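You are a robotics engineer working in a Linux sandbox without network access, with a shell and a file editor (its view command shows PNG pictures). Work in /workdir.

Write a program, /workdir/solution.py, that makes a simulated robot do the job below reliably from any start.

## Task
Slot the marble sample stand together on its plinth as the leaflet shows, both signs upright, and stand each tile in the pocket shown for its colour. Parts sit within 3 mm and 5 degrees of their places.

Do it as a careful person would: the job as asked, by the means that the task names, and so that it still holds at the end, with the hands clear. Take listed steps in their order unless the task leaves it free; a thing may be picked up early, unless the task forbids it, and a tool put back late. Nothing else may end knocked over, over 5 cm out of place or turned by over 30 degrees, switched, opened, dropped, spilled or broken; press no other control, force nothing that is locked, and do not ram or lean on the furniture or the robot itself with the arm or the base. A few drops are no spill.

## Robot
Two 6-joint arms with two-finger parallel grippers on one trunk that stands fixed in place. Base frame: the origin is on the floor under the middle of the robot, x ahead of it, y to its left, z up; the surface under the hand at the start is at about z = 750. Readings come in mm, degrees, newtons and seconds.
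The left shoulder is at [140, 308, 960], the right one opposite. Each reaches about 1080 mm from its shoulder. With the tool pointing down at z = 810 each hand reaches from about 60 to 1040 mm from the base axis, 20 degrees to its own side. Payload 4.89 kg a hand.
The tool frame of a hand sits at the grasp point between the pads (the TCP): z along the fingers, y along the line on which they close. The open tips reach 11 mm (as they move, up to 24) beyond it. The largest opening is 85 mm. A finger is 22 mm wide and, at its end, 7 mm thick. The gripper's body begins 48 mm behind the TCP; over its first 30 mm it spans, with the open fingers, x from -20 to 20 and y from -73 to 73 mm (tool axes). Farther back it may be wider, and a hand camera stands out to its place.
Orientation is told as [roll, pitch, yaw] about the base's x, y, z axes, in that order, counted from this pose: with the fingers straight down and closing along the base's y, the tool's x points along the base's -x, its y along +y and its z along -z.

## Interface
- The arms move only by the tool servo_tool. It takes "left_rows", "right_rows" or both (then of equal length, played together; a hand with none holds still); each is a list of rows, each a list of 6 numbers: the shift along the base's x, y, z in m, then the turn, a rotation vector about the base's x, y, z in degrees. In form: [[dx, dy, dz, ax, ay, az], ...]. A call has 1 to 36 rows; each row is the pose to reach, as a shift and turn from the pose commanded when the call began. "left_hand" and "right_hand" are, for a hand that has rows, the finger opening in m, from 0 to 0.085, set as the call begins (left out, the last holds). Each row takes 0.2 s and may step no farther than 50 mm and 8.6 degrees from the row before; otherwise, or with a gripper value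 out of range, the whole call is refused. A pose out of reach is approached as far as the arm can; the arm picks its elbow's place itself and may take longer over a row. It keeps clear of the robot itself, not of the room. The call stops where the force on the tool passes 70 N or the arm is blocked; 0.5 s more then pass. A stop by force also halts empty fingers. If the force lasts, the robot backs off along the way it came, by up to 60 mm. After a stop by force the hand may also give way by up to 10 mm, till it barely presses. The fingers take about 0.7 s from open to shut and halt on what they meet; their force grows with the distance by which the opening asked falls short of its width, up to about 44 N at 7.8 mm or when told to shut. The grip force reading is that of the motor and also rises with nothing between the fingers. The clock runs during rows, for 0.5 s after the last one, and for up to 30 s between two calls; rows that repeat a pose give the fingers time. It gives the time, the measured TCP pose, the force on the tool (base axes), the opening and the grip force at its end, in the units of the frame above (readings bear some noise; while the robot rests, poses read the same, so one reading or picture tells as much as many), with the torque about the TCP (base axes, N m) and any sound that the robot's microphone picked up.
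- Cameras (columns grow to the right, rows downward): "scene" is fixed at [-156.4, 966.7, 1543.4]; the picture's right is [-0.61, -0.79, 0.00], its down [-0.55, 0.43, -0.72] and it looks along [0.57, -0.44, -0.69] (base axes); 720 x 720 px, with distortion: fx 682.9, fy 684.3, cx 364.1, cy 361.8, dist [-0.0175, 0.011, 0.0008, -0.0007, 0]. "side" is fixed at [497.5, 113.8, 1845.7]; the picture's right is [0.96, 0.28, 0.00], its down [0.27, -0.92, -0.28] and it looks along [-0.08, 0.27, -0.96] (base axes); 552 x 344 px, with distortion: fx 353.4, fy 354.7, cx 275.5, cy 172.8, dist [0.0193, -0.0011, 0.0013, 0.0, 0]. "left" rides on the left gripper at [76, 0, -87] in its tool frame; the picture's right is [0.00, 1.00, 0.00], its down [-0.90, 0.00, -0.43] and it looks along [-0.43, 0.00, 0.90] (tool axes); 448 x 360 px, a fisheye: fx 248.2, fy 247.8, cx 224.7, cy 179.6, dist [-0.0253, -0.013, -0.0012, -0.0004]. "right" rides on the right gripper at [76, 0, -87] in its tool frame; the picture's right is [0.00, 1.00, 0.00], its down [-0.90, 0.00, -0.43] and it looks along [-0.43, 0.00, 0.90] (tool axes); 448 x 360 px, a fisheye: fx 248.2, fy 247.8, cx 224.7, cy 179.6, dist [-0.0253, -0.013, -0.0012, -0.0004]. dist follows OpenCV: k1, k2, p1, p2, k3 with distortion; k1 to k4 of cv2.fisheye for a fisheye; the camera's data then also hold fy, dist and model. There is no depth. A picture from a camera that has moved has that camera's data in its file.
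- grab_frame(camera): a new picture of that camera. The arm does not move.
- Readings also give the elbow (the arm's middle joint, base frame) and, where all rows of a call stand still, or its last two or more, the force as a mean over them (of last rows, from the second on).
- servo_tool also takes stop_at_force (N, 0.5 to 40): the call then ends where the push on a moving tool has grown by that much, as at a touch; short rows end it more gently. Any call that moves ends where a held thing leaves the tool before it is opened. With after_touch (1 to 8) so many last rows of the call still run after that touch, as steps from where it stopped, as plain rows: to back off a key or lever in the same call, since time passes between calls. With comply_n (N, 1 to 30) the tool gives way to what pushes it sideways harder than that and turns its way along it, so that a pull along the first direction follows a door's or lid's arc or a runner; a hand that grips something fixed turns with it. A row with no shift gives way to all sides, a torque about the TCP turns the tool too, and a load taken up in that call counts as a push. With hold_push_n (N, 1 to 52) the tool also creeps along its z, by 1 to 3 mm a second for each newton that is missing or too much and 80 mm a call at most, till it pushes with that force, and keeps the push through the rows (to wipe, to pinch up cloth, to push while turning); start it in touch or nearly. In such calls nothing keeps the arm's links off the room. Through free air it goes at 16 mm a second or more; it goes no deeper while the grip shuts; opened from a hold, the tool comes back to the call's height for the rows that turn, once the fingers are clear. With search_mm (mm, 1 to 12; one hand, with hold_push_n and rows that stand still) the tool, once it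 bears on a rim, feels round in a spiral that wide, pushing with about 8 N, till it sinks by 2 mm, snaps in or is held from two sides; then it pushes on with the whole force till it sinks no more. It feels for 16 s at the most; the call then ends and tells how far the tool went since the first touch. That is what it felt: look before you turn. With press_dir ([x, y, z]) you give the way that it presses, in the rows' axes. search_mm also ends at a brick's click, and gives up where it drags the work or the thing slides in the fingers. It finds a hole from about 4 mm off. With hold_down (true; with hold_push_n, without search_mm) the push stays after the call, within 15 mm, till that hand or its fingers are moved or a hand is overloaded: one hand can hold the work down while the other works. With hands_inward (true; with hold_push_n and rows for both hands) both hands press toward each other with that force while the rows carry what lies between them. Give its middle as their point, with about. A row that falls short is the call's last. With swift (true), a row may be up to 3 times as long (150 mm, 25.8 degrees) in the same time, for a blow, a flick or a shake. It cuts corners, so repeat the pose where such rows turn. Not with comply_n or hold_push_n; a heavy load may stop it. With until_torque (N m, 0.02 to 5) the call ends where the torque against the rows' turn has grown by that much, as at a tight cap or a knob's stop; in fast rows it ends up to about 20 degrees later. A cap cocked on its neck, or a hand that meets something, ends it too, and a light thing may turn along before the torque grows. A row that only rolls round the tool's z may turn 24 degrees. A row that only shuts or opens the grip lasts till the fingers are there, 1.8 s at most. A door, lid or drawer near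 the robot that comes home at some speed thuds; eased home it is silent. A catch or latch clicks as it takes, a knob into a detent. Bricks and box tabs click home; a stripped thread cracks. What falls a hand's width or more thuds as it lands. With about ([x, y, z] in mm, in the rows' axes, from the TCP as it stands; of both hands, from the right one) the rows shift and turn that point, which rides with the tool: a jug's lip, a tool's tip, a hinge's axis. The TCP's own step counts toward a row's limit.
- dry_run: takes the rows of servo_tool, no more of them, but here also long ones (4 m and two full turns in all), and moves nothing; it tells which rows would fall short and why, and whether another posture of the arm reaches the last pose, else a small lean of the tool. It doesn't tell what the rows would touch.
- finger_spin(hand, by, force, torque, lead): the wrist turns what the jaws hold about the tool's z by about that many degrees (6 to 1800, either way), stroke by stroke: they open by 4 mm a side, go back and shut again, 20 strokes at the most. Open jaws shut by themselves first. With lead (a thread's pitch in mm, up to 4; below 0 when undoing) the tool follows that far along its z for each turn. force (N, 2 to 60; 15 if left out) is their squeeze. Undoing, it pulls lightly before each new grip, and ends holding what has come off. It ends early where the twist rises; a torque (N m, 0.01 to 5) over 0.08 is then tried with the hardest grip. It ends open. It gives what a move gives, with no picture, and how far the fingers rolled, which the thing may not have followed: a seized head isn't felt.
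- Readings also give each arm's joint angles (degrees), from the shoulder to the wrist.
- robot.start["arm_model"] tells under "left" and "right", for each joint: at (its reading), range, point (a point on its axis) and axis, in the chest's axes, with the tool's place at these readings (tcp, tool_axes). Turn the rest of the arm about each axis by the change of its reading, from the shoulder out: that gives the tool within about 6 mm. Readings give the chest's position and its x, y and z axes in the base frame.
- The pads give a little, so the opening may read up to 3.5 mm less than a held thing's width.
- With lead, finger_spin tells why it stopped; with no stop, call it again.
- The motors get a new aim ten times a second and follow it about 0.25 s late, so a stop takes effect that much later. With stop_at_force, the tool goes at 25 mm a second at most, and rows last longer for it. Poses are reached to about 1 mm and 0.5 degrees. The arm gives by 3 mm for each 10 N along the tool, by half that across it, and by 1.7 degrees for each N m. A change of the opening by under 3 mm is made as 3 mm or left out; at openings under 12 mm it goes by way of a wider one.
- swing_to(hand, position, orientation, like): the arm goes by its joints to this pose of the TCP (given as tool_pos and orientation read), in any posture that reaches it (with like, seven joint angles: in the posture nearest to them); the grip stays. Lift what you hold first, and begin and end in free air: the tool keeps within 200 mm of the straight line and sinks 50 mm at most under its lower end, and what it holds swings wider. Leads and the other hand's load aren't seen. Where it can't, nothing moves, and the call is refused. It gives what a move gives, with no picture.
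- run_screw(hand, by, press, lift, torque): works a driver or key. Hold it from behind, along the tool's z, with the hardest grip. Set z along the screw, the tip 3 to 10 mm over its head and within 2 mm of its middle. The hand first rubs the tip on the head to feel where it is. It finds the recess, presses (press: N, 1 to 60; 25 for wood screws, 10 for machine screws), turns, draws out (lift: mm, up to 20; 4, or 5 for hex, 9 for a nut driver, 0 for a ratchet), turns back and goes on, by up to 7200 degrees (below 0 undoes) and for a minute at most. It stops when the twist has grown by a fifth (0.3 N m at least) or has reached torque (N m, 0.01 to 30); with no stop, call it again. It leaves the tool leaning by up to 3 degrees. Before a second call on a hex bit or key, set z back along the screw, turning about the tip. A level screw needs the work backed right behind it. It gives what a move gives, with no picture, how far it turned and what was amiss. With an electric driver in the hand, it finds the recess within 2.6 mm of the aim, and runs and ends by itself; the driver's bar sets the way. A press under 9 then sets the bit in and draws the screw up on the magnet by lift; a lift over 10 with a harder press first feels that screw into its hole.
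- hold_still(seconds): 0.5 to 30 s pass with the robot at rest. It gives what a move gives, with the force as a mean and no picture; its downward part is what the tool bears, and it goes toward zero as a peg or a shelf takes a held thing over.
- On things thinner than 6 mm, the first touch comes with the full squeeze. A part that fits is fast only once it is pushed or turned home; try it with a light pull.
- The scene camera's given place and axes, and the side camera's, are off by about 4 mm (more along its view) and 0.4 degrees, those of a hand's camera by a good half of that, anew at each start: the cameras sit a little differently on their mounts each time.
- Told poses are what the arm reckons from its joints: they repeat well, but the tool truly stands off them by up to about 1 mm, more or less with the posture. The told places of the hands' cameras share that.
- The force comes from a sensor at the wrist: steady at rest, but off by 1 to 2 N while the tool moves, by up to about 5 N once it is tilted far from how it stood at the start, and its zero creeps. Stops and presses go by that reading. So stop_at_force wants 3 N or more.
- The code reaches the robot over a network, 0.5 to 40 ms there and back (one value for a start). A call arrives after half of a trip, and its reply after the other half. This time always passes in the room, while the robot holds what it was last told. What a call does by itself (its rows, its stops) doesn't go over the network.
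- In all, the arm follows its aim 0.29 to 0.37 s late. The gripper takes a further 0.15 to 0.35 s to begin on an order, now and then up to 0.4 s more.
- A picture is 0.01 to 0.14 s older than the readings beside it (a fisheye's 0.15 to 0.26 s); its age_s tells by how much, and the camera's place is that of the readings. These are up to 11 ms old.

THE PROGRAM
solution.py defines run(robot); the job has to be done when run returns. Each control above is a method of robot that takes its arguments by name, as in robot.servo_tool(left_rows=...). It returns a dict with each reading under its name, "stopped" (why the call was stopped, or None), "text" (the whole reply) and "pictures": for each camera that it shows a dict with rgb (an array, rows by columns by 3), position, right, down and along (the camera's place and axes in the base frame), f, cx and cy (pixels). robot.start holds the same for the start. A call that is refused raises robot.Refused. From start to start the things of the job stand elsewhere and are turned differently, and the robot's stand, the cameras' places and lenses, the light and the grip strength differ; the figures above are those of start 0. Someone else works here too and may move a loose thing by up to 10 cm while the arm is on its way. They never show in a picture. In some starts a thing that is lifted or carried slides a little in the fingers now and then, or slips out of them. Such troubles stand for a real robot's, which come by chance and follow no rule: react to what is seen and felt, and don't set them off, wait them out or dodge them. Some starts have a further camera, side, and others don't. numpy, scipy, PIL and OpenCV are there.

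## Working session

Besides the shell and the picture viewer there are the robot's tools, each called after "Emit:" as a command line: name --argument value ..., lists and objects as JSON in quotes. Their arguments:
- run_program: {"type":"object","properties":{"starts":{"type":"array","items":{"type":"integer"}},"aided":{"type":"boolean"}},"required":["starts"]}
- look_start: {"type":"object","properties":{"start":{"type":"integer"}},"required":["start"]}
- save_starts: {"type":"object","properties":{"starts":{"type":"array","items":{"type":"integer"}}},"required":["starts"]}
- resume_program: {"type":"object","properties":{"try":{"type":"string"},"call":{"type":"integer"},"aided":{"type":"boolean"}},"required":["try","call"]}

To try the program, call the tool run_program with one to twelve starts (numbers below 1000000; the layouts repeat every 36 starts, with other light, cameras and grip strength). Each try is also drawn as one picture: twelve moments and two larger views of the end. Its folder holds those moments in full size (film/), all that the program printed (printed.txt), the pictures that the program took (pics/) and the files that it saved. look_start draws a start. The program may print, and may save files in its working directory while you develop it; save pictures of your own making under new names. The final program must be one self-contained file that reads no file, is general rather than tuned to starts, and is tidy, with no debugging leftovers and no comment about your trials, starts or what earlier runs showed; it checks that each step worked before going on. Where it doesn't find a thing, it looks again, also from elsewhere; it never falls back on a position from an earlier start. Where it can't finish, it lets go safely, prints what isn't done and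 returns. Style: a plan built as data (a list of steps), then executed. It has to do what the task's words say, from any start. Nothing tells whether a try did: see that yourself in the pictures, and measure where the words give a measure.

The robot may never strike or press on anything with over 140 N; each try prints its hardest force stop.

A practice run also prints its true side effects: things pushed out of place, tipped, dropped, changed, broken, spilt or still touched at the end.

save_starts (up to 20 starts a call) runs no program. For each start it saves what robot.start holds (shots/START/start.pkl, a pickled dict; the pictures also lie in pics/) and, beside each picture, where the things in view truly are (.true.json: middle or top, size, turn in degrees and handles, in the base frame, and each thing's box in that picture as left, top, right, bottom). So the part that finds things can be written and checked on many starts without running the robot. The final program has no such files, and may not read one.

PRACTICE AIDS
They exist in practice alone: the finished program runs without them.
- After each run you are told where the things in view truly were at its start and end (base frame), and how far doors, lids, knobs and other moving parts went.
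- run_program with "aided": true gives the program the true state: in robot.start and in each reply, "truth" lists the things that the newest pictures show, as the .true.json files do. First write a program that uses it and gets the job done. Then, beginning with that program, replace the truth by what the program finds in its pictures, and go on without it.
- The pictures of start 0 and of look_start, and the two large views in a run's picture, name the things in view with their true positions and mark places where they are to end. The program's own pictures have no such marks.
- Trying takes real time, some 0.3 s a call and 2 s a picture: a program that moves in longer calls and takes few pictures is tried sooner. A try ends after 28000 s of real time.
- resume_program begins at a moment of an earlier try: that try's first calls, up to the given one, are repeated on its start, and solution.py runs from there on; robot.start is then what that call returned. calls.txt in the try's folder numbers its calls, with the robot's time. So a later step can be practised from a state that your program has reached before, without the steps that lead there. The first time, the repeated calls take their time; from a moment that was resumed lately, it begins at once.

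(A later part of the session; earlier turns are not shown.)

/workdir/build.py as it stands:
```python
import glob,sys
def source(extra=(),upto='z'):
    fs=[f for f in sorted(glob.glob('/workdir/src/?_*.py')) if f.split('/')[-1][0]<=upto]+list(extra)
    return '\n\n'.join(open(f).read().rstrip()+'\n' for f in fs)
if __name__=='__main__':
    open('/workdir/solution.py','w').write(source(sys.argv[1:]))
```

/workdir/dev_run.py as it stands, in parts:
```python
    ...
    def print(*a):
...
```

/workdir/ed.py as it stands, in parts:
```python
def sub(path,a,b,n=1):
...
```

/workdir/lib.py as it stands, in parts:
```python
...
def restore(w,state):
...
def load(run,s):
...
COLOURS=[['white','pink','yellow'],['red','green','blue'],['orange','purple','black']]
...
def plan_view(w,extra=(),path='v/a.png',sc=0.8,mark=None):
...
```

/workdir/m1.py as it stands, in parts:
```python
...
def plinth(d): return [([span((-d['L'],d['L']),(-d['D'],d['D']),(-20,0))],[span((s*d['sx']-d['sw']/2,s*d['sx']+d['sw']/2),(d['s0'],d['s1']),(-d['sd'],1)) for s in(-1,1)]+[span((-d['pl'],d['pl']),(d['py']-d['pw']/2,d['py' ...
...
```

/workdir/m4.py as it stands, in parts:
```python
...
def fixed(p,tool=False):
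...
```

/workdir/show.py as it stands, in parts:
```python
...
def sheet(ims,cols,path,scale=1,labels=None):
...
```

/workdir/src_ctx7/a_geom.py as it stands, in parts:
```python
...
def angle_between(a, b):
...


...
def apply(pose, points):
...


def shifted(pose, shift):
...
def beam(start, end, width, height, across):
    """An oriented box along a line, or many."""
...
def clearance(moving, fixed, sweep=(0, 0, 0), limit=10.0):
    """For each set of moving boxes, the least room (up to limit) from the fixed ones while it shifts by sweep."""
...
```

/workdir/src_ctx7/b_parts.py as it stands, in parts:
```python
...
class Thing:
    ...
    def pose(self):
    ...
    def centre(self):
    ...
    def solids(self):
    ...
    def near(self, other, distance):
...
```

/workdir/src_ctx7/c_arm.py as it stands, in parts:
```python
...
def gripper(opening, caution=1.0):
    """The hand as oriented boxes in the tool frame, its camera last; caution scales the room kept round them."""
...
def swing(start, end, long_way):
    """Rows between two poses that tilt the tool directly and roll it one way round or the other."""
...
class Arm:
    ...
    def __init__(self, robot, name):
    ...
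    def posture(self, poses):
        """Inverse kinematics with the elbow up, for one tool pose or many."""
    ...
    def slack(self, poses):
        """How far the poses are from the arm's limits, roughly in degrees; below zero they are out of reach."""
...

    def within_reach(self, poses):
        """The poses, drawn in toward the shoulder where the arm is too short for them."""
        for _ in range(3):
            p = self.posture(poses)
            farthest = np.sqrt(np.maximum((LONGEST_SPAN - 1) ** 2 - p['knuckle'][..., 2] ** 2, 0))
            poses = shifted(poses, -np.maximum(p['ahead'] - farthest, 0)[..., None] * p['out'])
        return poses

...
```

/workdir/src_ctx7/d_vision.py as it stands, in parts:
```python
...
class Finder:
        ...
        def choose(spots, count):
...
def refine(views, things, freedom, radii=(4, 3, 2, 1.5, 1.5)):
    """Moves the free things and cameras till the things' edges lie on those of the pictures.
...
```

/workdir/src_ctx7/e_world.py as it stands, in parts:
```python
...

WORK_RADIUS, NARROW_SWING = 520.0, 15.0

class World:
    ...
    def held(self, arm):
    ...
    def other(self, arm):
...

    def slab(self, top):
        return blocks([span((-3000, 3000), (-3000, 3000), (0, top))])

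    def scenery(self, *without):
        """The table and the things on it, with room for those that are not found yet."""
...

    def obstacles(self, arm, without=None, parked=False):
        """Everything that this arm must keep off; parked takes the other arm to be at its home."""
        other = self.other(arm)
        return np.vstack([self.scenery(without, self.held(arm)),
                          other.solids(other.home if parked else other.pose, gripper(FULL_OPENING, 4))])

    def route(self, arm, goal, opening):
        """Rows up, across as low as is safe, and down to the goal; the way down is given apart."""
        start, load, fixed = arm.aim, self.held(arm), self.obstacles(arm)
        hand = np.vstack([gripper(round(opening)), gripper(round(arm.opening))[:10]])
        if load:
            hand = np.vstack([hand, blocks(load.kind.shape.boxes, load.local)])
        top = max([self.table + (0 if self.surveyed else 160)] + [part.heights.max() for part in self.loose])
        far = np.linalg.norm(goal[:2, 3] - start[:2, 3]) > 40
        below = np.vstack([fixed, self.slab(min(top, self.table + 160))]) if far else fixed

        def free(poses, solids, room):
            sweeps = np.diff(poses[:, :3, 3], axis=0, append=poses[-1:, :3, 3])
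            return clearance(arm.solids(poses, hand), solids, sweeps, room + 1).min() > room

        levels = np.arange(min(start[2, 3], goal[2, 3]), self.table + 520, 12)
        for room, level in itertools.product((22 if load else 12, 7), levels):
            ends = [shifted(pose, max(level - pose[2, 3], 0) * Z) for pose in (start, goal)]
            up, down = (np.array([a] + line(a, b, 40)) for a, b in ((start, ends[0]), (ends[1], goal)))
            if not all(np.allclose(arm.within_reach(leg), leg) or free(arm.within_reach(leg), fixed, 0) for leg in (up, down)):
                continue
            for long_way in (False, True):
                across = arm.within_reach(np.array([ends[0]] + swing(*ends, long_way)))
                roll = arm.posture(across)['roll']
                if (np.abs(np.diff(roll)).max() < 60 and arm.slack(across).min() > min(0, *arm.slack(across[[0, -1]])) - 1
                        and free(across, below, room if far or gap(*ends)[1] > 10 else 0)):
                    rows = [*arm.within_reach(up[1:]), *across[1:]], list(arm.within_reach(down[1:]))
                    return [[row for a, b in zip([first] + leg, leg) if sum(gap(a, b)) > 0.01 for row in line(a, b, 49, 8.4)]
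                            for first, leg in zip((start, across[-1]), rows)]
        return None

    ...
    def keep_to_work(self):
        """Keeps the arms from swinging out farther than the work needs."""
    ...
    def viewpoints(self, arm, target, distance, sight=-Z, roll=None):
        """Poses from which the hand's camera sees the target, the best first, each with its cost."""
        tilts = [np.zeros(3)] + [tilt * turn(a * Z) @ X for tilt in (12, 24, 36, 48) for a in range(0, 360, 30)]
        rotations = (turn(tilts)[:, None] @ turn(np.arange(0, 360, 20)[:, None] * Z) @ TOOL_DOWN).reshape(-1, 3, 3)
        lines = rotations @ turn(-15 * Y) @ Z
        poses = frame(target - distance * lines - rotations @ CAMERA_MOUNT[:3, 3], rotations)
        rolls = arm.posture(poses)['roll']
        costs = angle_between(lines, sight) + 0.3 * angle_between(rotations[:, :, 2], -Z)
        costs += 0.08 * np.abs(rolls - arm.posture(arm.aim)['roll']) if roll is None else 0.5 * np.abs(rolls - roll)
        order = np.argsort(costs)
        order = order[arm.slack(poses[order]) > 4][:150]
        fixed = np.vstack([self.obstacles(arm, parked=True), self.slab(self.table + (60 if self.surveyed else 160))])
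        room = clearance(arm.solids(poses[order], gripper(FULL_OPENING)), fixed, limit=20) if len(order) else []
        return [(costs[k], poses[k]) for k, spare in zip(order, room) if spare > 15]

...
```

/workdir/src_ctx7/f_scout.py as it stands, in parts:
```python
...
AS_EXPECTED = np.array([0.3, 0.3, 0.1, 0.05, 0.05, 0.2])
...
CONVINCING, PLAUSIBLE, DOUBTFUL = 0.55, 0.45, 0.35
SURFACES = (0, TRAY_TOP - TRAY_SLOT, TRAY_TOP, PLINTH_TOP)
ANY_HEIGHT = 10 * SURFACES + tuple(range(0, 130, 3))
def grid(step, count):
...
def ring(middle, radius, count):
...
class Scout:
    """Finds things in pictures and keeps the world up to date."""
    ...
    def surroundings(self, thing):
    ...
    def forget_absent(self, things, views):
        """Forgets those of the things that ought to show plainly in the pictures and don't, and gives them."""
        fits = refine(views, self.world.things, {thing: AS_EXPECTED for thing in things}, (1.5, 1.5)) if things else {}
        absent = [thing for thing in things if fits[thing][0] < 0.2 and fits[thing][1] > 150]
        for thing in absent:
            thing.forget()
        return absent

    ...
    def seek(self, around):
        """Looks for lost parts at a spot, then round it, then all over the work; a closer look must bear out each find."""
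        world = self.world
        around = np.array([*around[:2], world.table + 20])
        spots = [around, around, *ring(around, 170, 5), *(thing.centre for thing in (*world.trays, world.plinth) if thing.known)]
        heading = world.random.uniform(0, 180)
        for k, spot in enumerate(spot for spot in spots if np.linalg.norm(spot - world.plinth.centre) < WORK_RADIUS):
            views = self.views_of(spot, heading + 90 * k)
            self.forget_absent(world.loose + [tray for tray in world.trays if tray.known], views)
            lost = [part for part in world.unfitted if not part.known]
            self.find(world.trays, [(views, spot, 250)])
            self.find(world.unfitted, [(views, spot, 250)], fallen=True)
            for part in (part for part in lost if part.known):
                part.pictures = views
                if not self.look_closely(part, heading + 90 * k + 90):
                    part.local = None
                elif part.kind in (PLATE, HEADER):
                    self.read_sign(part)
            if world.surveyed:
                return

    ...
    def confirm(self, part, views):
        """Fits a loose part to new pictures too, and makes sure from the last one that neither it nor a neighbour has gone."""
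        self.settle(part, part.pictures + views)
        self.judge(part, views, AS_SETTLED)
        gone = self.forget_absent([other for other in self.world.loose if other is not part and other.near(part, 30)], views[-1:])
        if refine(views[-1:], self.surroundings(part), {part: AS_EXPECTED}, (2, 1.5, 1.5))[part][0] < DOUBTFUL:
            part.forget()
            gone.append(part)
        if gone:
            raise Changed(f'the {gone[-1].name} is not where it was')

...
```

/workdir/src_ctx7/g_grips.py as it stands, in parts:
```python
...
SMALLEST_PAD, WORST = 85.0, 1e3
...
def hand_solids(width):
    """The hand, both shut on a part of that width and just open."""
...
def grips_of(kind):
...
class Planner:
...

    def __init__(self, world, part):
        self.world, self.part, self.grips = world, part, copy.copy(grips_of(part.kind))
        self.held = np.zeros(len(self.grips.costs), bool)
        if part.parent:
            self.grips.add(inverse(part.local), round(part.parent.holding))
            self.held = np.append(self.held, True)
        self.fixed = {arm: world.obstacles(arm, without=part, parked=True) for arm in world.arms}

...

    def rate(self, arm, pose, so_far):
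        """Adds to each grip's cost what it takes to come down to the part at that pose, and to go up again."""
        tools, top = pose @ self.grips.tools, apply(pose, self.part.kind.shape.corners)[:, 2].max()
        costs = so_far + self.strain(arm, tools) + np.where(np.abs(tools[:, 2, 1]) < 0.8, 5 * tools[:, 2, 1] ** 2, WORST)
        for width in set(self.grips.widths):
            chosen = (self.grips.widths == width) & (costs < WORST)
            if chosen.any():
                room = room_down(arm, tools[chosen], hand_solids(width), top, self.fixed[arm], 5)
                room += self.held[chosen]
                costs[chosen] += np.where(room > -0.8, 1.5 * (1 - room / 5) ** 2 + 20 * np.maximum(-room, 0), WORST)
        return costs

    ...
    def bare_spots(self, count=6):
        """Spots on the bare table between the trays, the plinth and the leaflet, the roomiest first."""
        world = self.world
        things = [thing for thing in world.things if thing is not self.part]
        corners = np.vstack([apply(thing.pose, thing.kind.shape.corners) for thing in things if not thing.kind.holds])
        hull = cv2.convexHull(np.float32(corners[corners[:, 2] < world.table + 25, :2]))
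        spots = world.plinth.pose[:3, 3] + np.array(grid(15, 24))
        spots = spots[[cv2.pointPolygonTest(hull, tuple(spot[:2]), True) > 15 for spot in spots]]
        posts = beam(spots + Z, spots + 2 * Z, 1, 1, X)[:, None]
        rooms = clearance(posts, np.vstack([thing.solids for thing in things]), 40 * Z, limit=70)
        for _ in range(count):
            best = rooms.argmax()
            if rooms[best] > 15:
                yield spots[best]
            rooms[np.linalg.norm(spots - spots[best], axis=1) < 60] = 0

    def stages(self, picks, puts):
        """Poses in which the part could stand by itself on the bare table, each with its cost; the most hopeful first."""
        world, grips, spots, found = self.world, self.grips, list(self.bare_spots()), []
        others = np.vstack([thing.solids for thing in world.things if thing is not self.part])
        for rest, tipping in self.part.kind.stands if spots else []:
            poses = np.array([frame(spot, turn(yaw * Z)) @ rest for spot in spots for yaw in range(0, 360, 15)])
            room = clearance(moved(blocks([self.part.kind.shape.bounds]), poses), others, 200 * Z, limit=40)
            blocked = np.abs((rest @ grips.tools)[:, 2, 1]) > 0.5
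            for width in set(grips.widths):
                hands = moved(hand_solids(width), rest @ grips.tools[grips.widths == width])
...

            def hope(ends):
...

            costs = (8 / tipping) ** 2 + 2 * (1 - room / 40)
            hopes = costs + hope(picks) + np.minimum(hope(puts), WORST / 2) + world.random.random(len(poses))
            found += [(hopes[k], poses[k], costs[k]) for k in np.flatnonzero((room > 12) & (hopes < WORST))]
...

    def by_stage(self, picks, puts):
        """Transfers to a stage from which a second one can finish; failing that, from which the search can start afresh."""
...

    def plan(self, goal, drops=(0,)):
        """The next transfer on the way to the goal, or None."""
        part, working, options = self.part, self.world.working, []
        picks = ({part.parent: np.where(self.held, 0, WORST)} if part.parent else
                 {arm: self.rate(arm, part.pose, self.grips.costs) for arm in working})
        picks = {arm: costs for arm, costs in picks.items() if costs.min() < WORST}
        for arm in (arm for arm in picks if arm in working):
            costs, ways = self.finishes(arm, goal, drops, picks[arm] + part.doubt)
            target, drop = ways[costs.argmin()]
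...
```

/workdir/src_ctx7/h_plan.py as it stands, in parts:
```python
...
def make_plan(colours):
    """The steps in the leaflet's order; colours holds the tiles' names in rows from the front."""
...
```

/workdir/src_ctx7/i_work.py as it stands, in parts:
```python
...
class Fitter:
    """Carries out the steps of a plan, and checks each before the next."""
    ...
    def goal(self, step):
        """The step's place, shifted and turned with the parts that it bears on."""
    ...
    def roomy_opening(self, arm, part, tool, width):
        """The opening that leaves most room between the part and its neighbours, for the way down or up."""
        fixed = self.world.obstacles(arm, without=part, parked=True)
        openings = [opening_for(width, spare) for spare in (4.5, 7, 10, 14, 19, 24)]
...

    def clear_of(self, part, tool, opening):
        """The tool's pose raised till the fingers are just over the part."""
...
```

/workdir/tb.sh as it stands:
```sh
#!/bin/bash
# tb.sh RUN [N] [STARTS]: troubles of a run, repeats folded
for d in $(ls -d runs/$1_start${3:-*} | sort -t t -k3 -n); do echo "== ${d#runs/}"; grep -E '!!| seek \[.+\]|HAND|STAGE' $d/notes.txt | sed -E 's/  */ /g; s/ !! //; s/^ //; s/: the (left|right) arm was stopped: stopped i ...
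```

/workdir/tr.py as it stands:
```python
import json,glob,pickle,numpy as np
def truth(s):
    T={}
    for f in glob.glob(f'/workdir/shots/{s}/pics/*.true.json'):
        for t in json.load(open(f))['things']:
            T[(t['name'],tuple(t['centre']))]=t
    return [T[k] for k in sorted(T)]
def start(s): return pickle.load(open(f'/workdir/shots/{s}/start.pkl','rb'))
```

```bash
cd /workdir && grep -n -A14 'green tile l STAGE' runs/016_start29/notes.txt | cut -c1-170 | head -24; cat > _v.py <<'E'
from lib import *
w,L=load(int(sys.argv[1]),int(sys.argv[2])); ims=[]
for k in map(int,sys.argv[3:]):
    restore(w,L['views'][k]['state']); ims.append(plan_view(w,[a.solids(a.pose,gripper(30))[-12:] for a in w.arms],None,0.55))
sheet(ims,2,'v/a.png')
E
python _v.py 16 29 236 238; ls runs/016_start29 runs/016_start29/film; cat runs/016_start29/calls.txt | grep -n -i 'left tool\|held thing' | head
```

```text
314:[1301s #676 v236] the green tile l STAGE c7.5 w12 drop0.0 tip (-12.0 0.0 30.0) way (0.7 0.0 -0.7)
315-   [1312s #679 v237] confirm 0.60 (-0.3 0.1 0.5)(0.2 -0.0 -0.0) z-0.2 tilt0.0 ERR(0.2 -0.6 1.0)t90/0
316-   [1313s #681 v238] confirm 0.65 (0.0 0.0 0.0)(-0.0 0.0 0.0) z-0.2 tilt0.0 ERR(0.2 -0.6 1.0)t90/0
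317-   [1319s #684 v238] held w11.9 F (0.0 -1.1 0.6)
318-   [1324s #685] stopped: stopped in row 20 (left hand): the held thing left the tool; the commanded pose is now the measured one
319-  !! [1324s #685 v238] the green tile: the left arm was stopped: stopped in row 20 (left hand): the held thing left the tool; the commanded pose is now the measured o
320-   [1412s #729 v257] seek ['green tile']
321-  !! [1412s #729 v257] the green tile: no way is found to take the green tile
322-   [1502s #774 v277] seek ['green tile']
323-  !! [1502s #774 v277] the green tile: no way is found to take the green tile
324-   [1562s #800] stopped: stopped in row 12 (left hand): the arm was blocked (forearm on something outside); the commanded pose is now the measured one
325-  !! [1562s #800 v287] the green tile: the left arm was stopped: stopped in row 12 (left hand): the arm was blocked (forearm on something outside); the commanded pose
326-   [1655s #846 v307] seek ['green tile']
327-  !! [1655s #846 v307] the green tile: no way is found to take the green tile
328-   [1711s #870] stopped: stopped in row 14 (left hand): the arm was blocked (forearm on something outside); the commanded pose is now the measured one
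runs/016_start29:
calls.txt
film
film.png
log.pkl
notes.txt
pics
printed.txt
solution.py

runs/016_start29/film:
00_0s.png
01_98s.png
02_175s.png
03_368s.png
04_715s.png
05_981s.png
06_1346s.png
07_1662s.png
08_2280s.png
09_3119s.png
10_3461s.png
11_3873s.png
```

View /workdir/v/a.png

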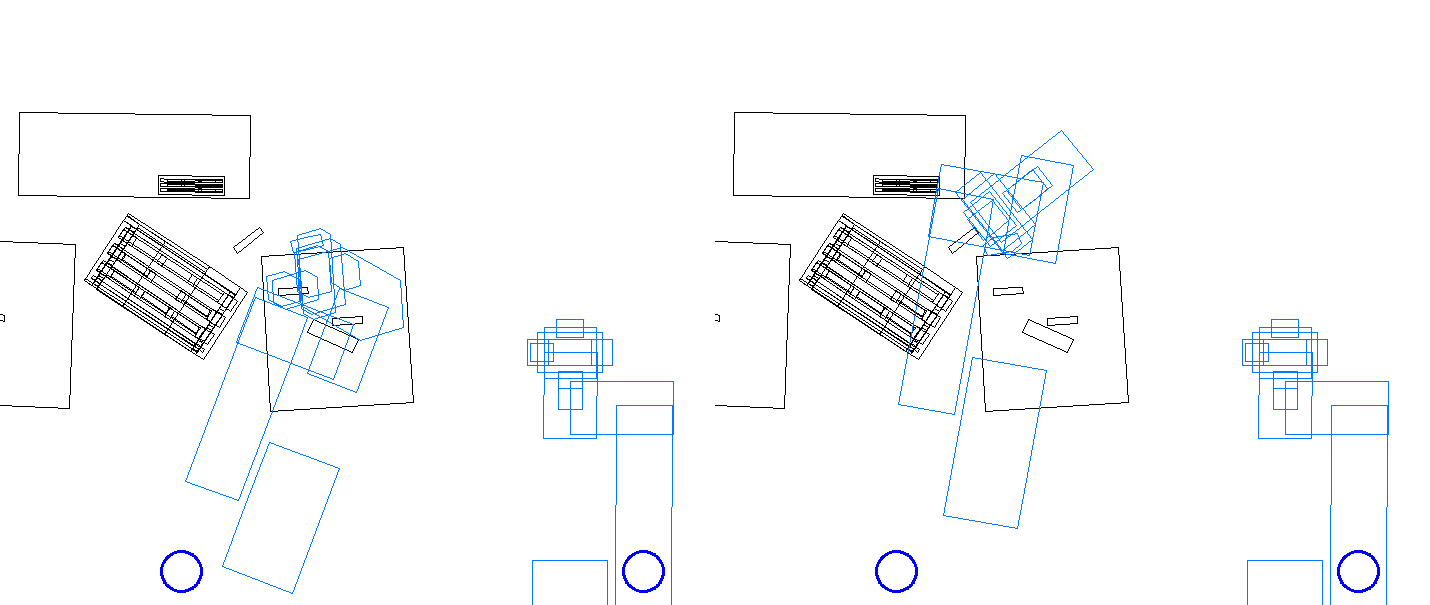

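```bash
cd /workdir && sed -n '683,687p' runs/016_start29/calls.txt | cut -c1-300; python - <<'E'
import cv2
a=cv2.imread('runs/016_start29/film/06_1346s.png'); print(a.shape); cv2.imwrite('v/a.png',a)
E
python - <<'E'
from lib import *
w,L=load(16,29)
for k in (238,239): print(L['views'][k]['pose'][:3,3], [ (t['name'],t['centre']) for t in L['views'][k]['truth'] if 'green' in t['name']])
restore(w,L['views'][239]['state']); print([ (p.name,p.centre) for p in w.parts if p.known and 'green' in p.name], w.plinth.centre, [t.centre for t in w.trays])
E
```

```text
683 1317.4 s servo_tool
684 1318.9 s servo_tool
685 1323.8 s servo_tool
686 1325.1 s servo_tool
687 1328.6 s servo_tool
(400, 640, 3)
[674.  284.9 837.1] [('green marble tile', [663.0, 300.0, 777.0])]
[437.  491.9 987.9] [('green marble tile', [37.0, 552.0, 30.0])]
[] [578.79 448.12 760.7 ] [array([511.47, 748.33, 756.3 ]), array([500.96, 136.9 , 756.03])]
```

View /workdir/v/a.png

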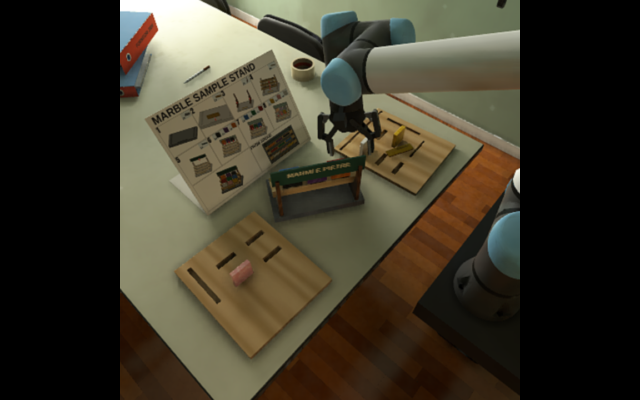

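```bash
cd /workdir; python - <<'E'
from lib import *
w,L=load(16,29); w.keep_to_work(); a=w.arms[0]; print(a.widest,a.base)
for k in (286,287,288,316,317,318):
    T=L['views'][k]['pose']; p=a.posture(T); print(k,L['views'][k]['hand'],T[:3,3].round(),T[:3,2].round(2),'swung',p['swung'].round(),'elbow',(a.base+p['elbow']).round(),'kn',(a.base+p['knuckle']).round())
E
grep -n 'blocked' runs/016_start29/notes.txt | cut -c1-80 | head; python - <<'E'
import cv2,glob
ims=[cv2.imread(f)[:,120:520] for f in sorted(glob.glob('runs/016_start29/film/*.png'))[7:10]]
import numpy as np
s=cv2.imread(sorted(glob.glob('runs/016_start29/pics/*scene*.png'))[0]); s=cv2.resize(s,(400,400))
cv2.imwrite('v/a.png',np.hstack([s]+ims[:2]))
E
```

```text
103.15805242604439 [ 60.1 419.9 960. ]
286 left [258. 564. 992.] [ 0.01 -0.   -1.  ] swung 69.0 elbow [ -40.  152. 1274.] kn [ 222.  470. 1234.]
287 left [340. 525. 975.] [-0.35  0.21 -0.91] swung 30.0 elbow [ -40.  363. 1369.] kn [ 341.  426. 1218.]
288 left [428. 432. 988.] [-0.11  0.18 -0.98] swung 15.0 elbow [ -29.  395. 1375.] kn [ 358.  363. 1230.]
316 left [258. 564. 992.] [ 0.  0. -1.] swung 69.0 elbow [ -41.  153. 1275.] kn [ 222.  470. 1234.]
317 left [340. 525. 975.] [-0.36  0.21 -0.91] swung 30.0 elbow [ -39.  363. 1370.] kn [ 342.  427. 1218.]
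318 left [403. 473. 991.] [-0. -0. -1.] swung 31.0 elbow [ -69.  341. 1357.] kn [ 319.  421. 1233.]
324:   [1562s #800] stopped: stopped in row 12 (left hand): the arm was blocked 
325:  !! [1562s #800 v287] the green tile: the left arm was stopped: stopped in 
328:   [1711s #870] stopped: stopped in row 14 (left hand): the arm was blocked 
329:  !! [1711s #870 v317] the green tile: the left arm was stopped: stopped in 
395:   [3623s #1747] stopped: stopped in row 7 (left hand): the arm was blocked 
396:  !! [3623s #1747 v692] the yellow tile: the left arm was stopped: stopped i
```

View /workdir/v/a.png

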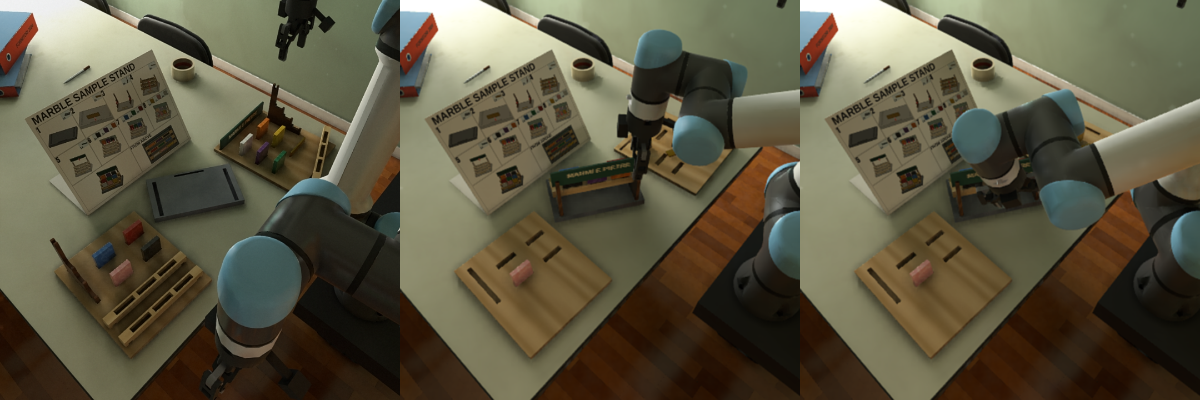

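```bash
cd /workdir && python - <<'E'
from lib import *
for run,ss in ((15,(4,6,8,10,12,13,15,16,18,21,22)),(16,(20,25,29))):
  for s in ss:
    w,L=load(run,s); o=''
    for a in w.arms:
        T=np.array([v['pose'] for v in L['views'] if v['hand']==a.name])
        if not len(T): continue
        p=a.posture(T); o+=f" {a.name[0]} n{len(T)} ahead {np.percentile(p['ahead'],[0,5]).round()} swung {np.percentile(p['swung'],[0,100]).round()} elbx {(a.base+p['elbow'])[:,0].min():.0f} w{a.widest:.0f}"
    print(s,w.plinth.centre[:2].round(),o)
    del L
E
```

```text
4 [458. 555.]  l n108 ahead [123. 202.] swung [-24.  75.] elbx -93 w180
6 [598. 443.]  l n107 ahead [196. 283.] swung [-24.  55.] elbx -1 w180
8 [495. 451.]  l n111 ahead [157. 244.] swung [-32.  71.] elbx -55 w180
10 [508. 501.]  l n115 ahead [183. 247.] swung [-28.  67.] elbx -41 w180
12 [ 756. -110.]  l n48 ahead [577. 602.] swung [-39.   2.] elbx 282 w180 r n67 ahead [244. 302.] swung [-29.  14.] elbx -16 w180
13 [741. -98.]  l n54 ahead [497. 576.] swung [-39.  -1.] elbx 214 w180 r n61 ahead [276. 279.] swung [-30.  15.] elbx -5 w180
15 [453. 442.]  l n131 ahead [104. 203.] swung [-60.  80.] elbx -104 w180
16 [765.  34.]  l n85 ahead [474. 544.] swung [-39.  14.] elbx 200 w180 r n30 ahead [367. 379.] swung [-44. -10.] elbx 91 w180
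18 [452. 454.]  l n111 ahead [104. 195.] swung [-29.  85.] elbx -185 w180
21 [790.  -5.]  l n114 ahead [445. 513.] swung [-41.  10.] elbx 160 w180 r n80 ahead [340. 369.] swung [-43.   3.] elbx 65 w180
22 [490. 362.]  l n124 ahead [122. 246.] swung [-38.  67.] elbx -165 w180
20 [779. -71.]  l n92 ahead [407. 487.] swung [-46.   3.] elbx 209 w180 r n84 ahead [283. 351.] swung [-42.  23.] elbx 27 w180
25 [441. 543.]  l n177 ahead [105. 177.] swung [-27. 103.] elbx -141 w180
29 [578. 448.]  l n746 ahead [103. 128.] swung [-44.  84.] elbx -198 w180
```

```bash
cd /workdir && ./tb.sh 016 8 23; ./tb.sh 016 4 28; grep -n 'middle rail' runs/016_start25/notes.txt | cut -c1-140 | head -5;  grep -n 'middle rail' runs/016_start25/notes.txt | cut -c1-140 | tail -4
```

```text
== 016_start23
[115s v14] brass plate: DEV DROP at (511.3 -219.3 881.9)
[244s v33] right side: DEV DROP at (987.1 130.8 1010.2)
17x [260s v37] right side: no way is found to take right side
[598s v129] GAVE UP right side could not be fitted
[598s v129] right side could not be fitted
[604s v129] Not done: right side, front rail, middle rail, back rail, header sign, orange tile, blac
== 016_start28
[87s v10] brass plate: DEV DROP at (536.6 231.6 949.2)
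17x [108s v15] brass plate: no way is found to take brass plate
[487s v103] GAVE UP brass plate could not be fitted
[556s v114] left side: DEV DROP at (560.7 563.6 1032.6)
91:[372s #184 v56] the middle rail l final c0.1 w22 drop0 tip (0.0 0.0 8.0) way (0.0 -0.0 -1.0)
92:  !! [372s #184 v56] the middle rail: the left arm finds no free way
93:[372s #184 v56] the middle rail l final c0.1 w22 drop0 tip (0.0 0.0 8.0) way (-0.0 -0.0 -1.0)
94:  !! [372s #184 v56] the middle rail: the left arm finds no free way
95:[372s #184 v56] the middle rail l final c1.3 w22 drop0 tip (-0.0 0.0 12.5) way (0.5 0.0 -0.9)
110:  !! [372s #184 v56] the middle rail: the left arm finds no free way
111:[372s #184 v56] the middle rail l final c5.2 w22 drop0 tip (-60.0 -0.0 12.5) way (-0.1 -0.0 -1.0)
129:   [420s #209 v62] seat the middle rail True 0.88/0.88 (0.0 0.3 0.0)(-0.0 -0.0 0.0) ERR(-0.4 0.7 -0.4)t0/0
370:   [1041s #578 v176] seat the middle rail True 0.59/0.59 (-0.2 0.4 0.0)(0.0 -0.0 0.1) ERR(-0.1 0.8 -0.7)t0/0
```

```bash
cd /workdir && cat > _r.py <<'E'
# _r.py RUN START VIEW STEP : plan the step from the state stored with a view, and say why the route to the pick fails
from lib import *
run,s,k,i=map(int,sys.argv[1:5]); w,L=load(run,s); restore(w,L['views'][k]['state'] if k>=0 else L['steps'][i]['state']); w.keep_to_work()
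plan=make_plan(COLOURS)
for step,j in zip(plan,L['steps'][i]['fitted']): step.part=w.parts[j]
f=Fitter(w,Scout(w)); part,t=f.choose(plan[i]); a=t.arm
grasp=part.pose@t.hold; o=f.roomy_opening(a,part,grasp,t.width); goal=f.clear_of(part,grasp,o)
for n,T in (('start',a.aim),('goal',goal)):
    p=a.posture(T); print(n,T[:3,3].round(),T[:3,2].round(2),{k:round(float(p[k])) for k in('ahead','stretch','swung','bend','lean','roll')},a.slack(T).round(1))
print(a.widest, w.route(a,goal,o) is not None)
for level in (900,1000,1100,1200):
    ends=[shifted(pose,max(level-pose[2,3],0)*Z) for pose in (a.aim,goal)]
    for lw in (0,1):
        P=a.within_reach(np.array([ends[0]]+swing(*ends,lw))); p=a.posture(P); j=a.slack(P).argmin()
        print(level,lw,len(P),a.slack(P).min().round(1),{k:round(float(p[k][j])) for k in('ahead','stretch','swung','bend','lean','roll')})
E
python _r.py 16 25 -1 4
```

```text
start [368. 545. 908.] [ 0.41  0.   -0.91] {'ahead': 106, 'stretch': 184, 'swung': 64, 'bend': 133, 'lean': -21, 'roll': -42} 4.6
goal [300. 152. 818.] [ 0.  0. -1.] {'ahead': 234, 'stretch': 254, 'swung': -26, 'bend': 146, 'lean': 0, 'roll': 129} 28.1
118.12522864573529 False
900 0 14 -5.3 {'ahead': 74, 'stretch': 172, 'swung': 39, 'bend': 127, 'lean': -10, 'roll': 8}
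900 1 40 -7.1 {'ahead': 153, 'stretch': 230, 'swung': -8, 'bend': 129, 'lean': 1, 'roll': -178}
1000 0 14 -5.3 {'ahead': 74, 'stretch': 260, 'swung': 39, 'bend': 108, 'lean': -10, 'roll': 8}
1000 1 40 -7.1 {'ahead': 153, 'stretch': 310, 'swung': -8, 'bend': 109, 'lean': 1, 'roll': -178}
1100 0 14 -5.3 {'ahead': 74, 'stretch': 357, 'swung': 39, 'bend': 94, 'lean': -10, 'roll': 8}
1100 1 40 -7.1 {'ahead': 153, 'stretch': 400, 'swung': -8, 'bend': 93, 'lean': 1, 'roll': -178}
1200 0 14 -5.3 {'ahead': 74, 'stretch': 455, 'swung': 39, 'bend': 82, 'lean': -10, 'roll': 8}
1200 1 40 -7.1 {'ahead': 153, 'stretch': 494, 'swung': -8, 'bend': 80, 'lean': 1, 'roll': -178}
```

```bash
cd /workdir && grep -n -A22 'purple tile: DEV DROP' runs/016_start24/notes.txt | sed 's/  */ /g; s/-0\.0/0/g; s/0\.0/0/g' | cut -c1-130; cat ov.py; python ov.py 16 24 234 235 236 237
```

```text
250: !! [1287s #633 v226] the purple tile: DEV DROP at (621.4 -41.1 990.1)
251- [1306s #643 v230] seek []
252-[1306s #643 v230] the purple tile l STAGE c10.5 w54 drop0 tip (0 -3.0 30) way (0 0.8 -0.6)
253- [1316s #646 v231] confirm 0.65 (0.1 0.2 0.1)(0 0 0) z12.1 tilt0 ERR(0.3 -0.1 -0.1)t90/0
254- !! [1316s #646 v231] the purple tile: the white tile is not where it was
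255- [1332s #655 v235] seek []
256-[1332s #655 v235] the purple tile l STAGE c10.6 w54 drop0 tip (0 -3.0 30) way (0 0.8 -0.6)
257- [1342s #658 v236] confirm 0.74 (0.4 -0.2 -0.6)(0 -0.1 0) z12.3 tilt0 ERR(0.7 -0.3 -0.7)t90/0
258- [1344s #660 v237] confirm 0.74 gone
259- !! [1344s #660 v237] the purple tile: the purple tile is not where it was
260- [1377s #674 v243] seek []
261-[1377s #674 v243] the purple tile l STAGE c10.5 w54 drop0 tip (0 3.0 30) way (0 -0.8 0.6)
262- [1386s #677 v244] confirm 0.69 (0.5 -0.2 0.1)(0 0 0) z12.1 tilt0 ERR(0.7 0.1 0.4)t90/0
263- [1388s #679 v245] confirm 0.71 gone
264- !! [1388s #679 v245] the purple tile: the purple tile is not where it was
265- [1409s #689 v249] seek []
266-[1409s #689 v249] the purple tile l STAGE c10.5 w54 drop0 tip (0 3.0 30) way (0 -0.8 -0.6)
267- [1418s #692 v250] confirm 0.70 (-0.3 -0.1 -0.5)(0 -0.2 0) z12.2 tilt0 ERR(-0.6 0.2 -0.6)t90/0
268- [1420s #694 v251] confirm 0.72 (0 0.1 0)(0 0 0) z12.3 tilt0 ERR(-0.6 0.3 -0.7)t90/0
269- [1425s #697 v251] held w54.1 F (1.3 2.4 1.6)
270- [1433s #700 v252] in hand 0.64 (0.1 0.1 0)(0 -0.4 0) ERR(0.3 -0.1 0.1)t180/0
271- [1436s #702 v253] in hand 0.59 (0 0.1 0)(0 -0.1 0) ERR(0.3 -0.6 0.3)t180/0
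272- [1440s #703] stopped: stopped in row 15 (left hand): the force on the tool changed by as much as was asked; the commanded pos
# ov.py RUN START k k ... : overlays as fitted
from lib import *
w,L=load(int(sys.argv[1]),int(sys.argv[2])); ims=[]; ks=sys.argv[3:]
for k in ks:
    v=after(w,L,int(k)); v.rgb=255*(v.rgb/255)**.75; ims.append(overlay(v,w.things,2 if len(ks)<=4 else 1.5))
sheet(ims,2 if len(ks)<=4 else 3,'v/a.png')
```

View /workdir/v/a.png

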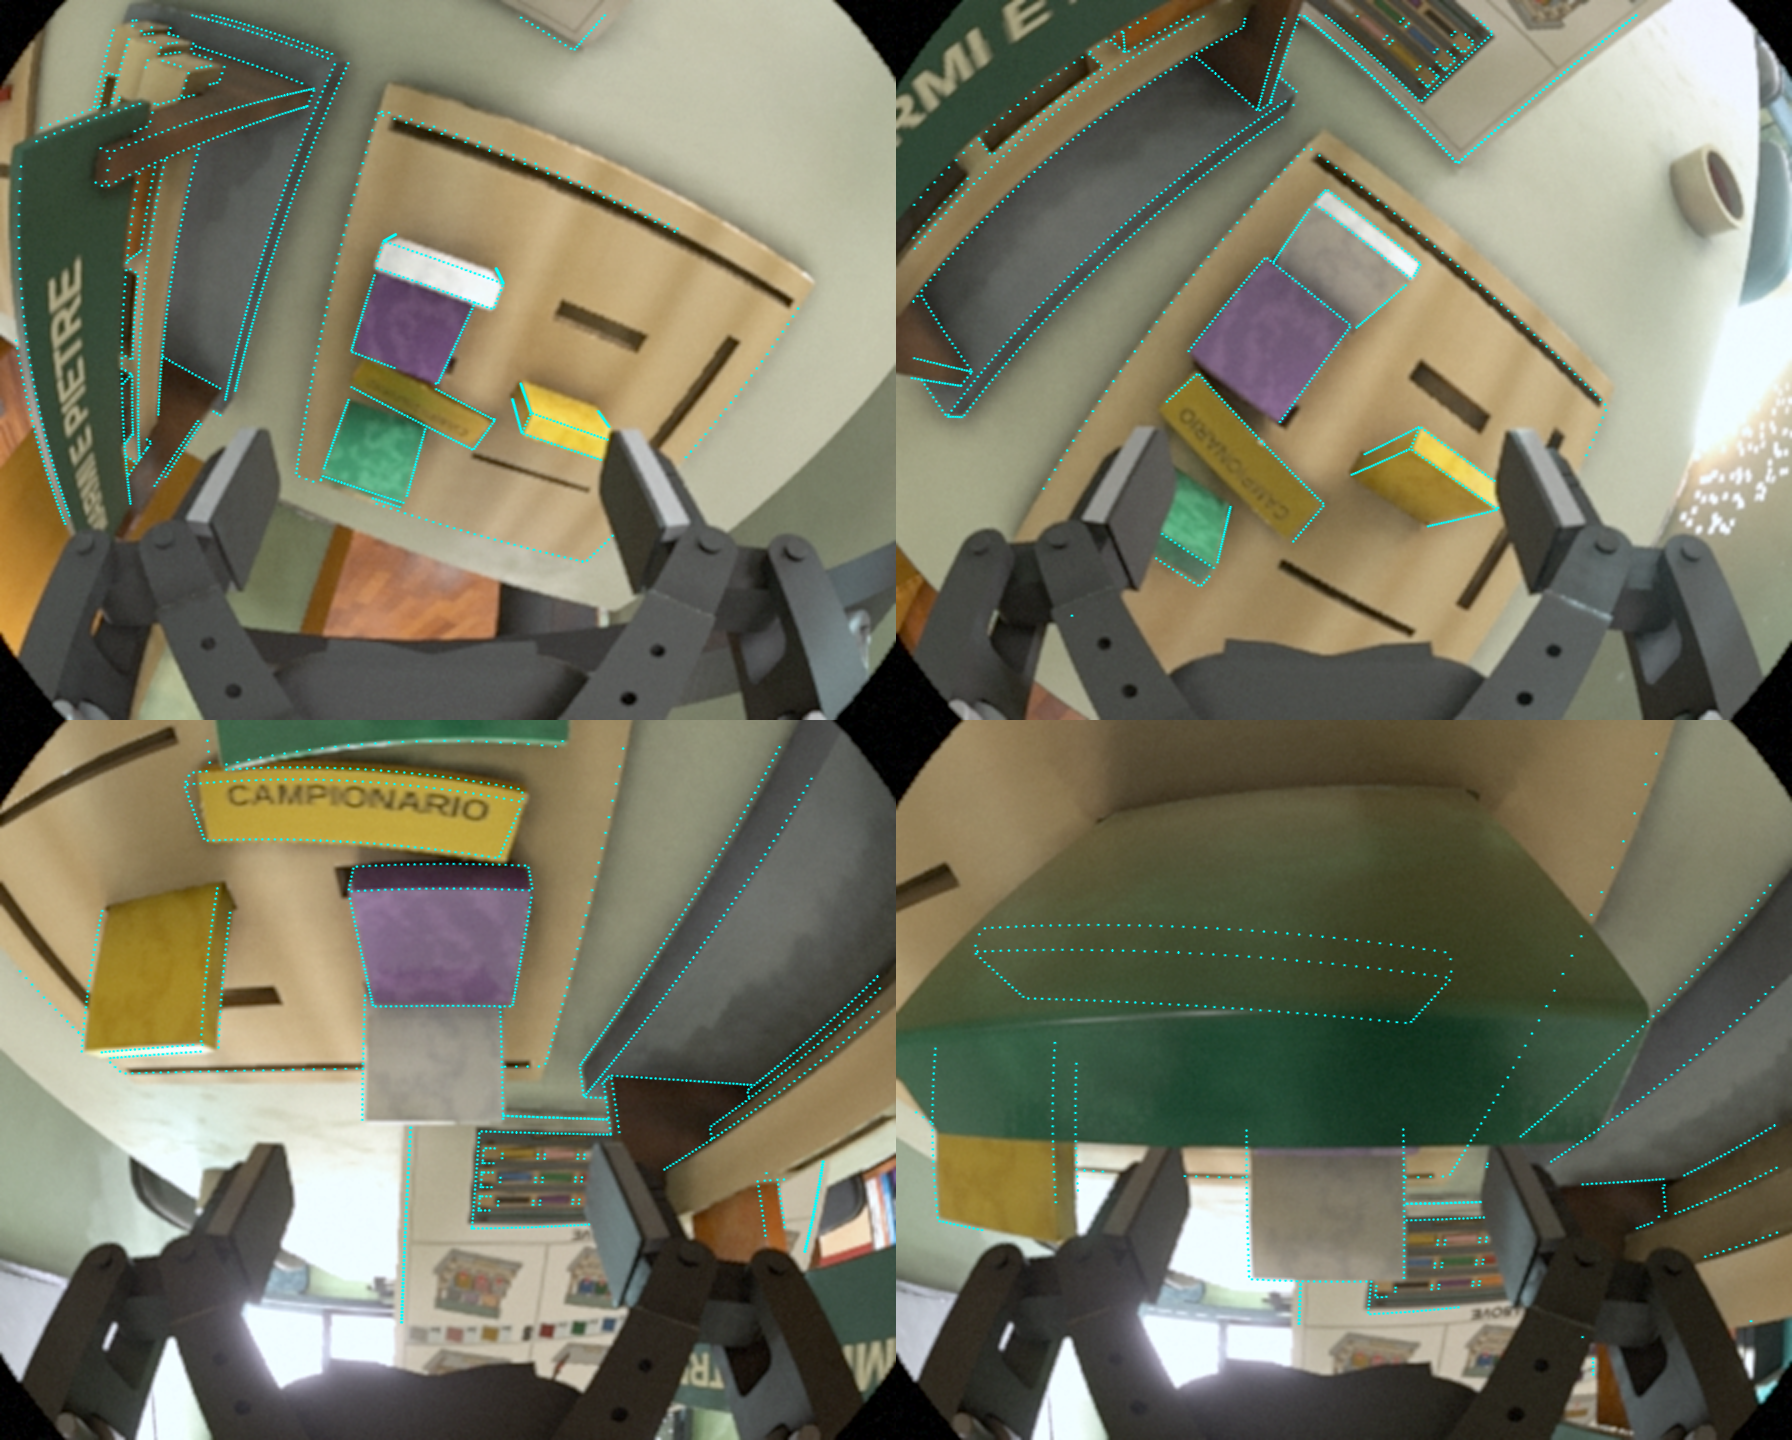

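```bash
cd /workdir && cat > /tmp/e1.py <<'E'
from ed import sub
# --- reach: keep paths off the base
sub('src/c_arm.py','''    def within_reach(self, poses):
        """The poses, drawn in toward the shoulder where the arm is too short for them."""''','''    def within_reach(self, poses, nearest=0.0):
        """The poses, drawn in where the arm is too short for them, and pushed out where the wrist is too near."""''')
sub('src/c_arm.py','''            poses = shifted(poses, -np.maximum(p['ahead'] - farthest, 0)[..., None] * p['out'])''','''            poses = shifted(poses, (np.clip(p['ahead'], nearest, farthest) - p['ahead'])[..., None] * p['out'])''')
sub('src/e_world.py','''        levels = np.arange(min(start[2, 3], goal[2, 3]), self.table + 520, 12)
''','''        levels = np.arange(min(start[2, 3], goal[2, 3]), self.table + 520, 12)
        nearest = min(FOLDED, *arm.posture(np.array([start, goal]))['ahead'])
''')
sub('src/e_world.py',"across = arm.within_reach(np.array([ends[0]] + swing(*ends, long_way)))","across = arm.within_reach(np.array([ends[0]] + swing(*ends, long_way)), nearest)")
sub('src/e_world.py',"WORK_RADIUS, NARROW_SWING = 520.0, 15.0","WORK_RADIUS, NARROW_SWING, FOLDED = 520.0, 15.0, 200.0")
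sub('src/e_world.py','''        rolls = arm.posture(poses)['roll']
        costs = angle_between(lines, sight) + 0.3 * angle_between(rotations[:, :, 2], -Z)
''','''        rolls, ahead = (arm.posture(poses)[key] for key in ('roll', 'ahead'))
        costs = angle_between(lines, sight) + 0.3 * angle_between(rotations[:, :, 2], -Z) + np.maximum(FOLDED - ahead, 0) / 4
''')
sub('src/e_world.py','''    def obstacles(self, arm, without=None, parked=False):''','''    def obstacles(self, arm, *without, parked=False):''')
sub('src/e_world.py',"self.scenery(without, self.held(arm))","self.scenery(*without, self.held(arm))")
sub('src/e_world.py','''    def slab(self, top):''','''    def inland(self, spots):
        """How far the spots are inside the area that the plinth, the trays and the leaflet span, which is surely table."""
        corners = np.vstack([apply(thing.pose, thing.kind.shape.corners) for thing in self.things if not thing.kind.holds])
        hull = cv2.convexHull(np.float32(corners[corners[:, 2] < self.table + 25, :2]))
        return np.array([cv2.pointPolygonTest(hull, tuple(spot[:2]), True) for spot in spots])

    def slab(self, top):''')
sub('src/i_work.py',"self.world.obstacles(arm, without=part, parked=True)","self.world.obstacles(arm, part, parked=True)")
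sub('src/g_grips.py',"world.obstacles(arm, without=part, parked=True)","world.obstacles(arm, part, parked=True)")
# --- scout
sub('src/f_scout.py','''        fits = refine(views, self.world.things, {thing: AS_EXPECTED for thing in things}, (1.5, 1.5)) if things else {}
''','''        things = [thing for thing in things if all(np.linalg.norm(view.eye - thing.centre) > TOO_CLOSE for view in views)]
        fits = refine(views, self.world.things, {thing: AS_EXPECTED for thing in things}, (1.5, 1.5)) if things else {}
''')
sub('src/f_scout.py','''        if refine(views[-1:], self.surroundings(part), {part: AS_EXPECTED}, (2, 1.5, 1.5))[part][0] < DOUBTFUL:
''','''        support, length = refine(views[-1:], self.surroundings(part), {part: AS_EXPECTED}, (2, 1.5, 1.5))[part]
        if support < DOUBTFUL and (length > 60 or len(views) == 1):
''')
sub('src/f_scout.py','''SURFACES = (0,''','''TOO_CLOSE = 90.0
SURFACES = (0,''')
sub('src/f_scout.py','''        spots = [around, around, *ring(around, 170, 5), *(thing.centre for thing in (*world.trays, world.plinth) if thing.known)]
        heading = world.random.uniform(0, 180)
        for k, spot in enumerate(spot for spot in spots if np.linalg.norm(spot - world.plinth.centre) < WORK_RADIUS):
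''','''        beside = np.array(ring(around, 170, 6))
        spots = [around, around, *beside[world.inland(beside) > -60],
                 *(thing.centre for thing in (*world.trays, world.plinth) if thing.known)]
        heading = world.random.uniform(0, 180)
        for k, spot in enumerate(spots):
''')
# --- planner
sub('src/g_grips.py','''    def rate(self, arm, pose, so_far):''','''    def rate(self, arm, pose, so_far, fixed=None):''')
sub('src/g_grips.py','''hand_solids(width), top, self.fixed[arm], 5)''','''hand_solids(width), top, self.fixed[arm] if fixed is None else fixed, 5)''')
sub('src/g_grips.py','''        """Spots on the bare table between the trays, the plinth and the leaflet, the roomiest first."""
        world = self.world
        things = [thing for thing in world.things if thing is not self.part]
        corners = np.vstack([apply(thing.pose, thing.kind.shape.corners) for thing in things if not thing.kind.holds])
        hull = cv2.convexHull(np.float32(corners[corners[:, 2] < world.table + 25, :2]))
        spots = world.plinth.pose[:3, 3] + np.array(grid(15, 24))
        spots = spots[[cv2.pointPolygonTest(hull, tuple(spot[:2]), True) > 15 for spot in spots]]
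        posts = beam(spots + Z, spots + 2 * Z, 1, 1, X)[:, None]
        rooms = clearance(posts, np.vstack([thing.solids for thing in things]), 40 * Z, limit=70)
        for _ in range(count):
            best = rooms.argmax()
            if rooms[best] > 15:
                yield spots[best]
            rooms[np.linalg.norm(spots - spots[best], axis=1) < 60] = 0
''','''        """Spots on the bare table between the trays, the plinth and the leaflet, roomy and near ones first."""
        world = self.world
        spots = world.plinth.pose[:3, 3] + np.array(grid(15, 24))
        posts = beam(spots + Z, spots + 2 * Z, 1, 1, X)[:, None]
        others = np.vstack([thing.solids for thing in world.things if thing is not self.part])
        rooms = np.minimum(clearance(posts, others, 40 * Z, limit=70), world.inland(spots) + 15)
        merits = np.where(rooms > 20, rooms + 100 - np.linalg.norm(spots - self.part.centre, axis=1) / 20, 0)
        for _ in range(count):
            if merits.any():
                yield spots[merits.argmax()]
            merits[np.linalg.norm(spots - spots[merits.argmax()], axis=1) < 60] = 0
''')
sub('src/g_grips.py','''            costs = (8 / tipping) ** 2 + 2 * (1 - room / 40)
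''','''            costs = (8 / tipping) ** 2 + 2 * (1 - room / 40) + self.exposure(poses[:, :3, 3])
''')
sub('src/g_grips.py','''    def stages(self, picks, puts):''','''    def exposure(self, spots):
        """What it costs to set the part down far away, near the table's edge, or close to what it is to make way for."""
        costs = np.linalg.norm(spots - self.part.centre, axis=1) / 200 + 3 * np.maximum(1 - self.world.inland(spots) / 120, 0)
        return costs + sum(20 * (np.linalg.norm(spots - spot, axis=1) < 130) for spot in self.keep_off)

    def stages(self, picks, puts):''')
sub('src/g_grips.py','''    def __init__(self, world, part):
        self.world, self.part, self.grips = world, part, copy.copy(grips_of(part.kind))
''','''    def __init__(self, world, part, keep_off=()):
        self.world, self.part, self.grips, self.keep_off = world, part, copy.copy(grips_of(part.kind)), keep_off
''')
sub('src/g_grips.py','''    def plan(self, goal, drops=(0,)):
        """The next transfer on the way to the goal, or None."""
        part, working, options = self.part, self.world.working, []
        picks = ({part.parent: np.where(self.held, 0, WORST)} if part.parent else
                 {arm: self.rate(arm, part.pose, self.grips.costs) for arm in working})
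        picks = {arm: costs for arm, costs in picks.items() if costs.min() < WORST}
''','''    def picks(self):
        """For each arm that can take the part as it lies, or that holds it, the cost of each grip."""
        picks = ({self.part.parent: np.where(self.held, 0, WORST)} if self.part.parent else
                 {arm: self.rate(arm, self.part.pose, self.grips.costs) for arm in self.world.working})
        return {arm: costs for arm, costs in picks.items() if costs.min() < WORST}

    def in_the_way(self, pose):
        """Loose parts that keep the hand from the part at that pose: for each grip those that do, the fewest first."""
        others, groups = [other for other in self.world.loose if other is not self.part], {}
        for arm in self.world.working if others else []:
            costs = self.rate(arm, pose, self.grips.costs, self.world.obstacles(arm, self.part, *others, parked=True))
            hits = np.array([self.rate(arm, pose, costs, other.solids) >= WORST for other in others])
            for k in np.flatnonzero((costs < WORST) & hits.any(axis=0)):
                group = tuple(itertools.compress(others, hits[:, k]))
                groups[group] = min(groups.get(group, WORST), costs[k] + 5 * len(group))
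        return sorted(groups, key=groups.get)

    def aside(self):
        """A transfer to a stage from which the part can be picked up again, or None."""
        picks = self.picks()
        options = self.by_stage(picks, {arm: self.grips.costs for arm in self.world.working}) if picks else []
        return min(options, key=lambda option: option.cost, default=None)

    def plan(self, goal, drops=(0,)):
        """The next transfer on the way to the goal, or None."""
        part, working, picks, options = self.part, self.world.working, self.picks(), []
''')
E
python /tmp/e1.py && cat ed.py
```

```text
def sub(path,a,b,n=1):
    path=path if '/' in path or path.endswith('.py') else __import__('glob').glob(f'/workdir/src/{path}_*.py')[0]
    s=open(path).read(); assert s.count(a)>=1,(path,a); assert n==0 or s.count(a)==1,('many',path,a); open(path,'w').write(s.replace(a,b))
```

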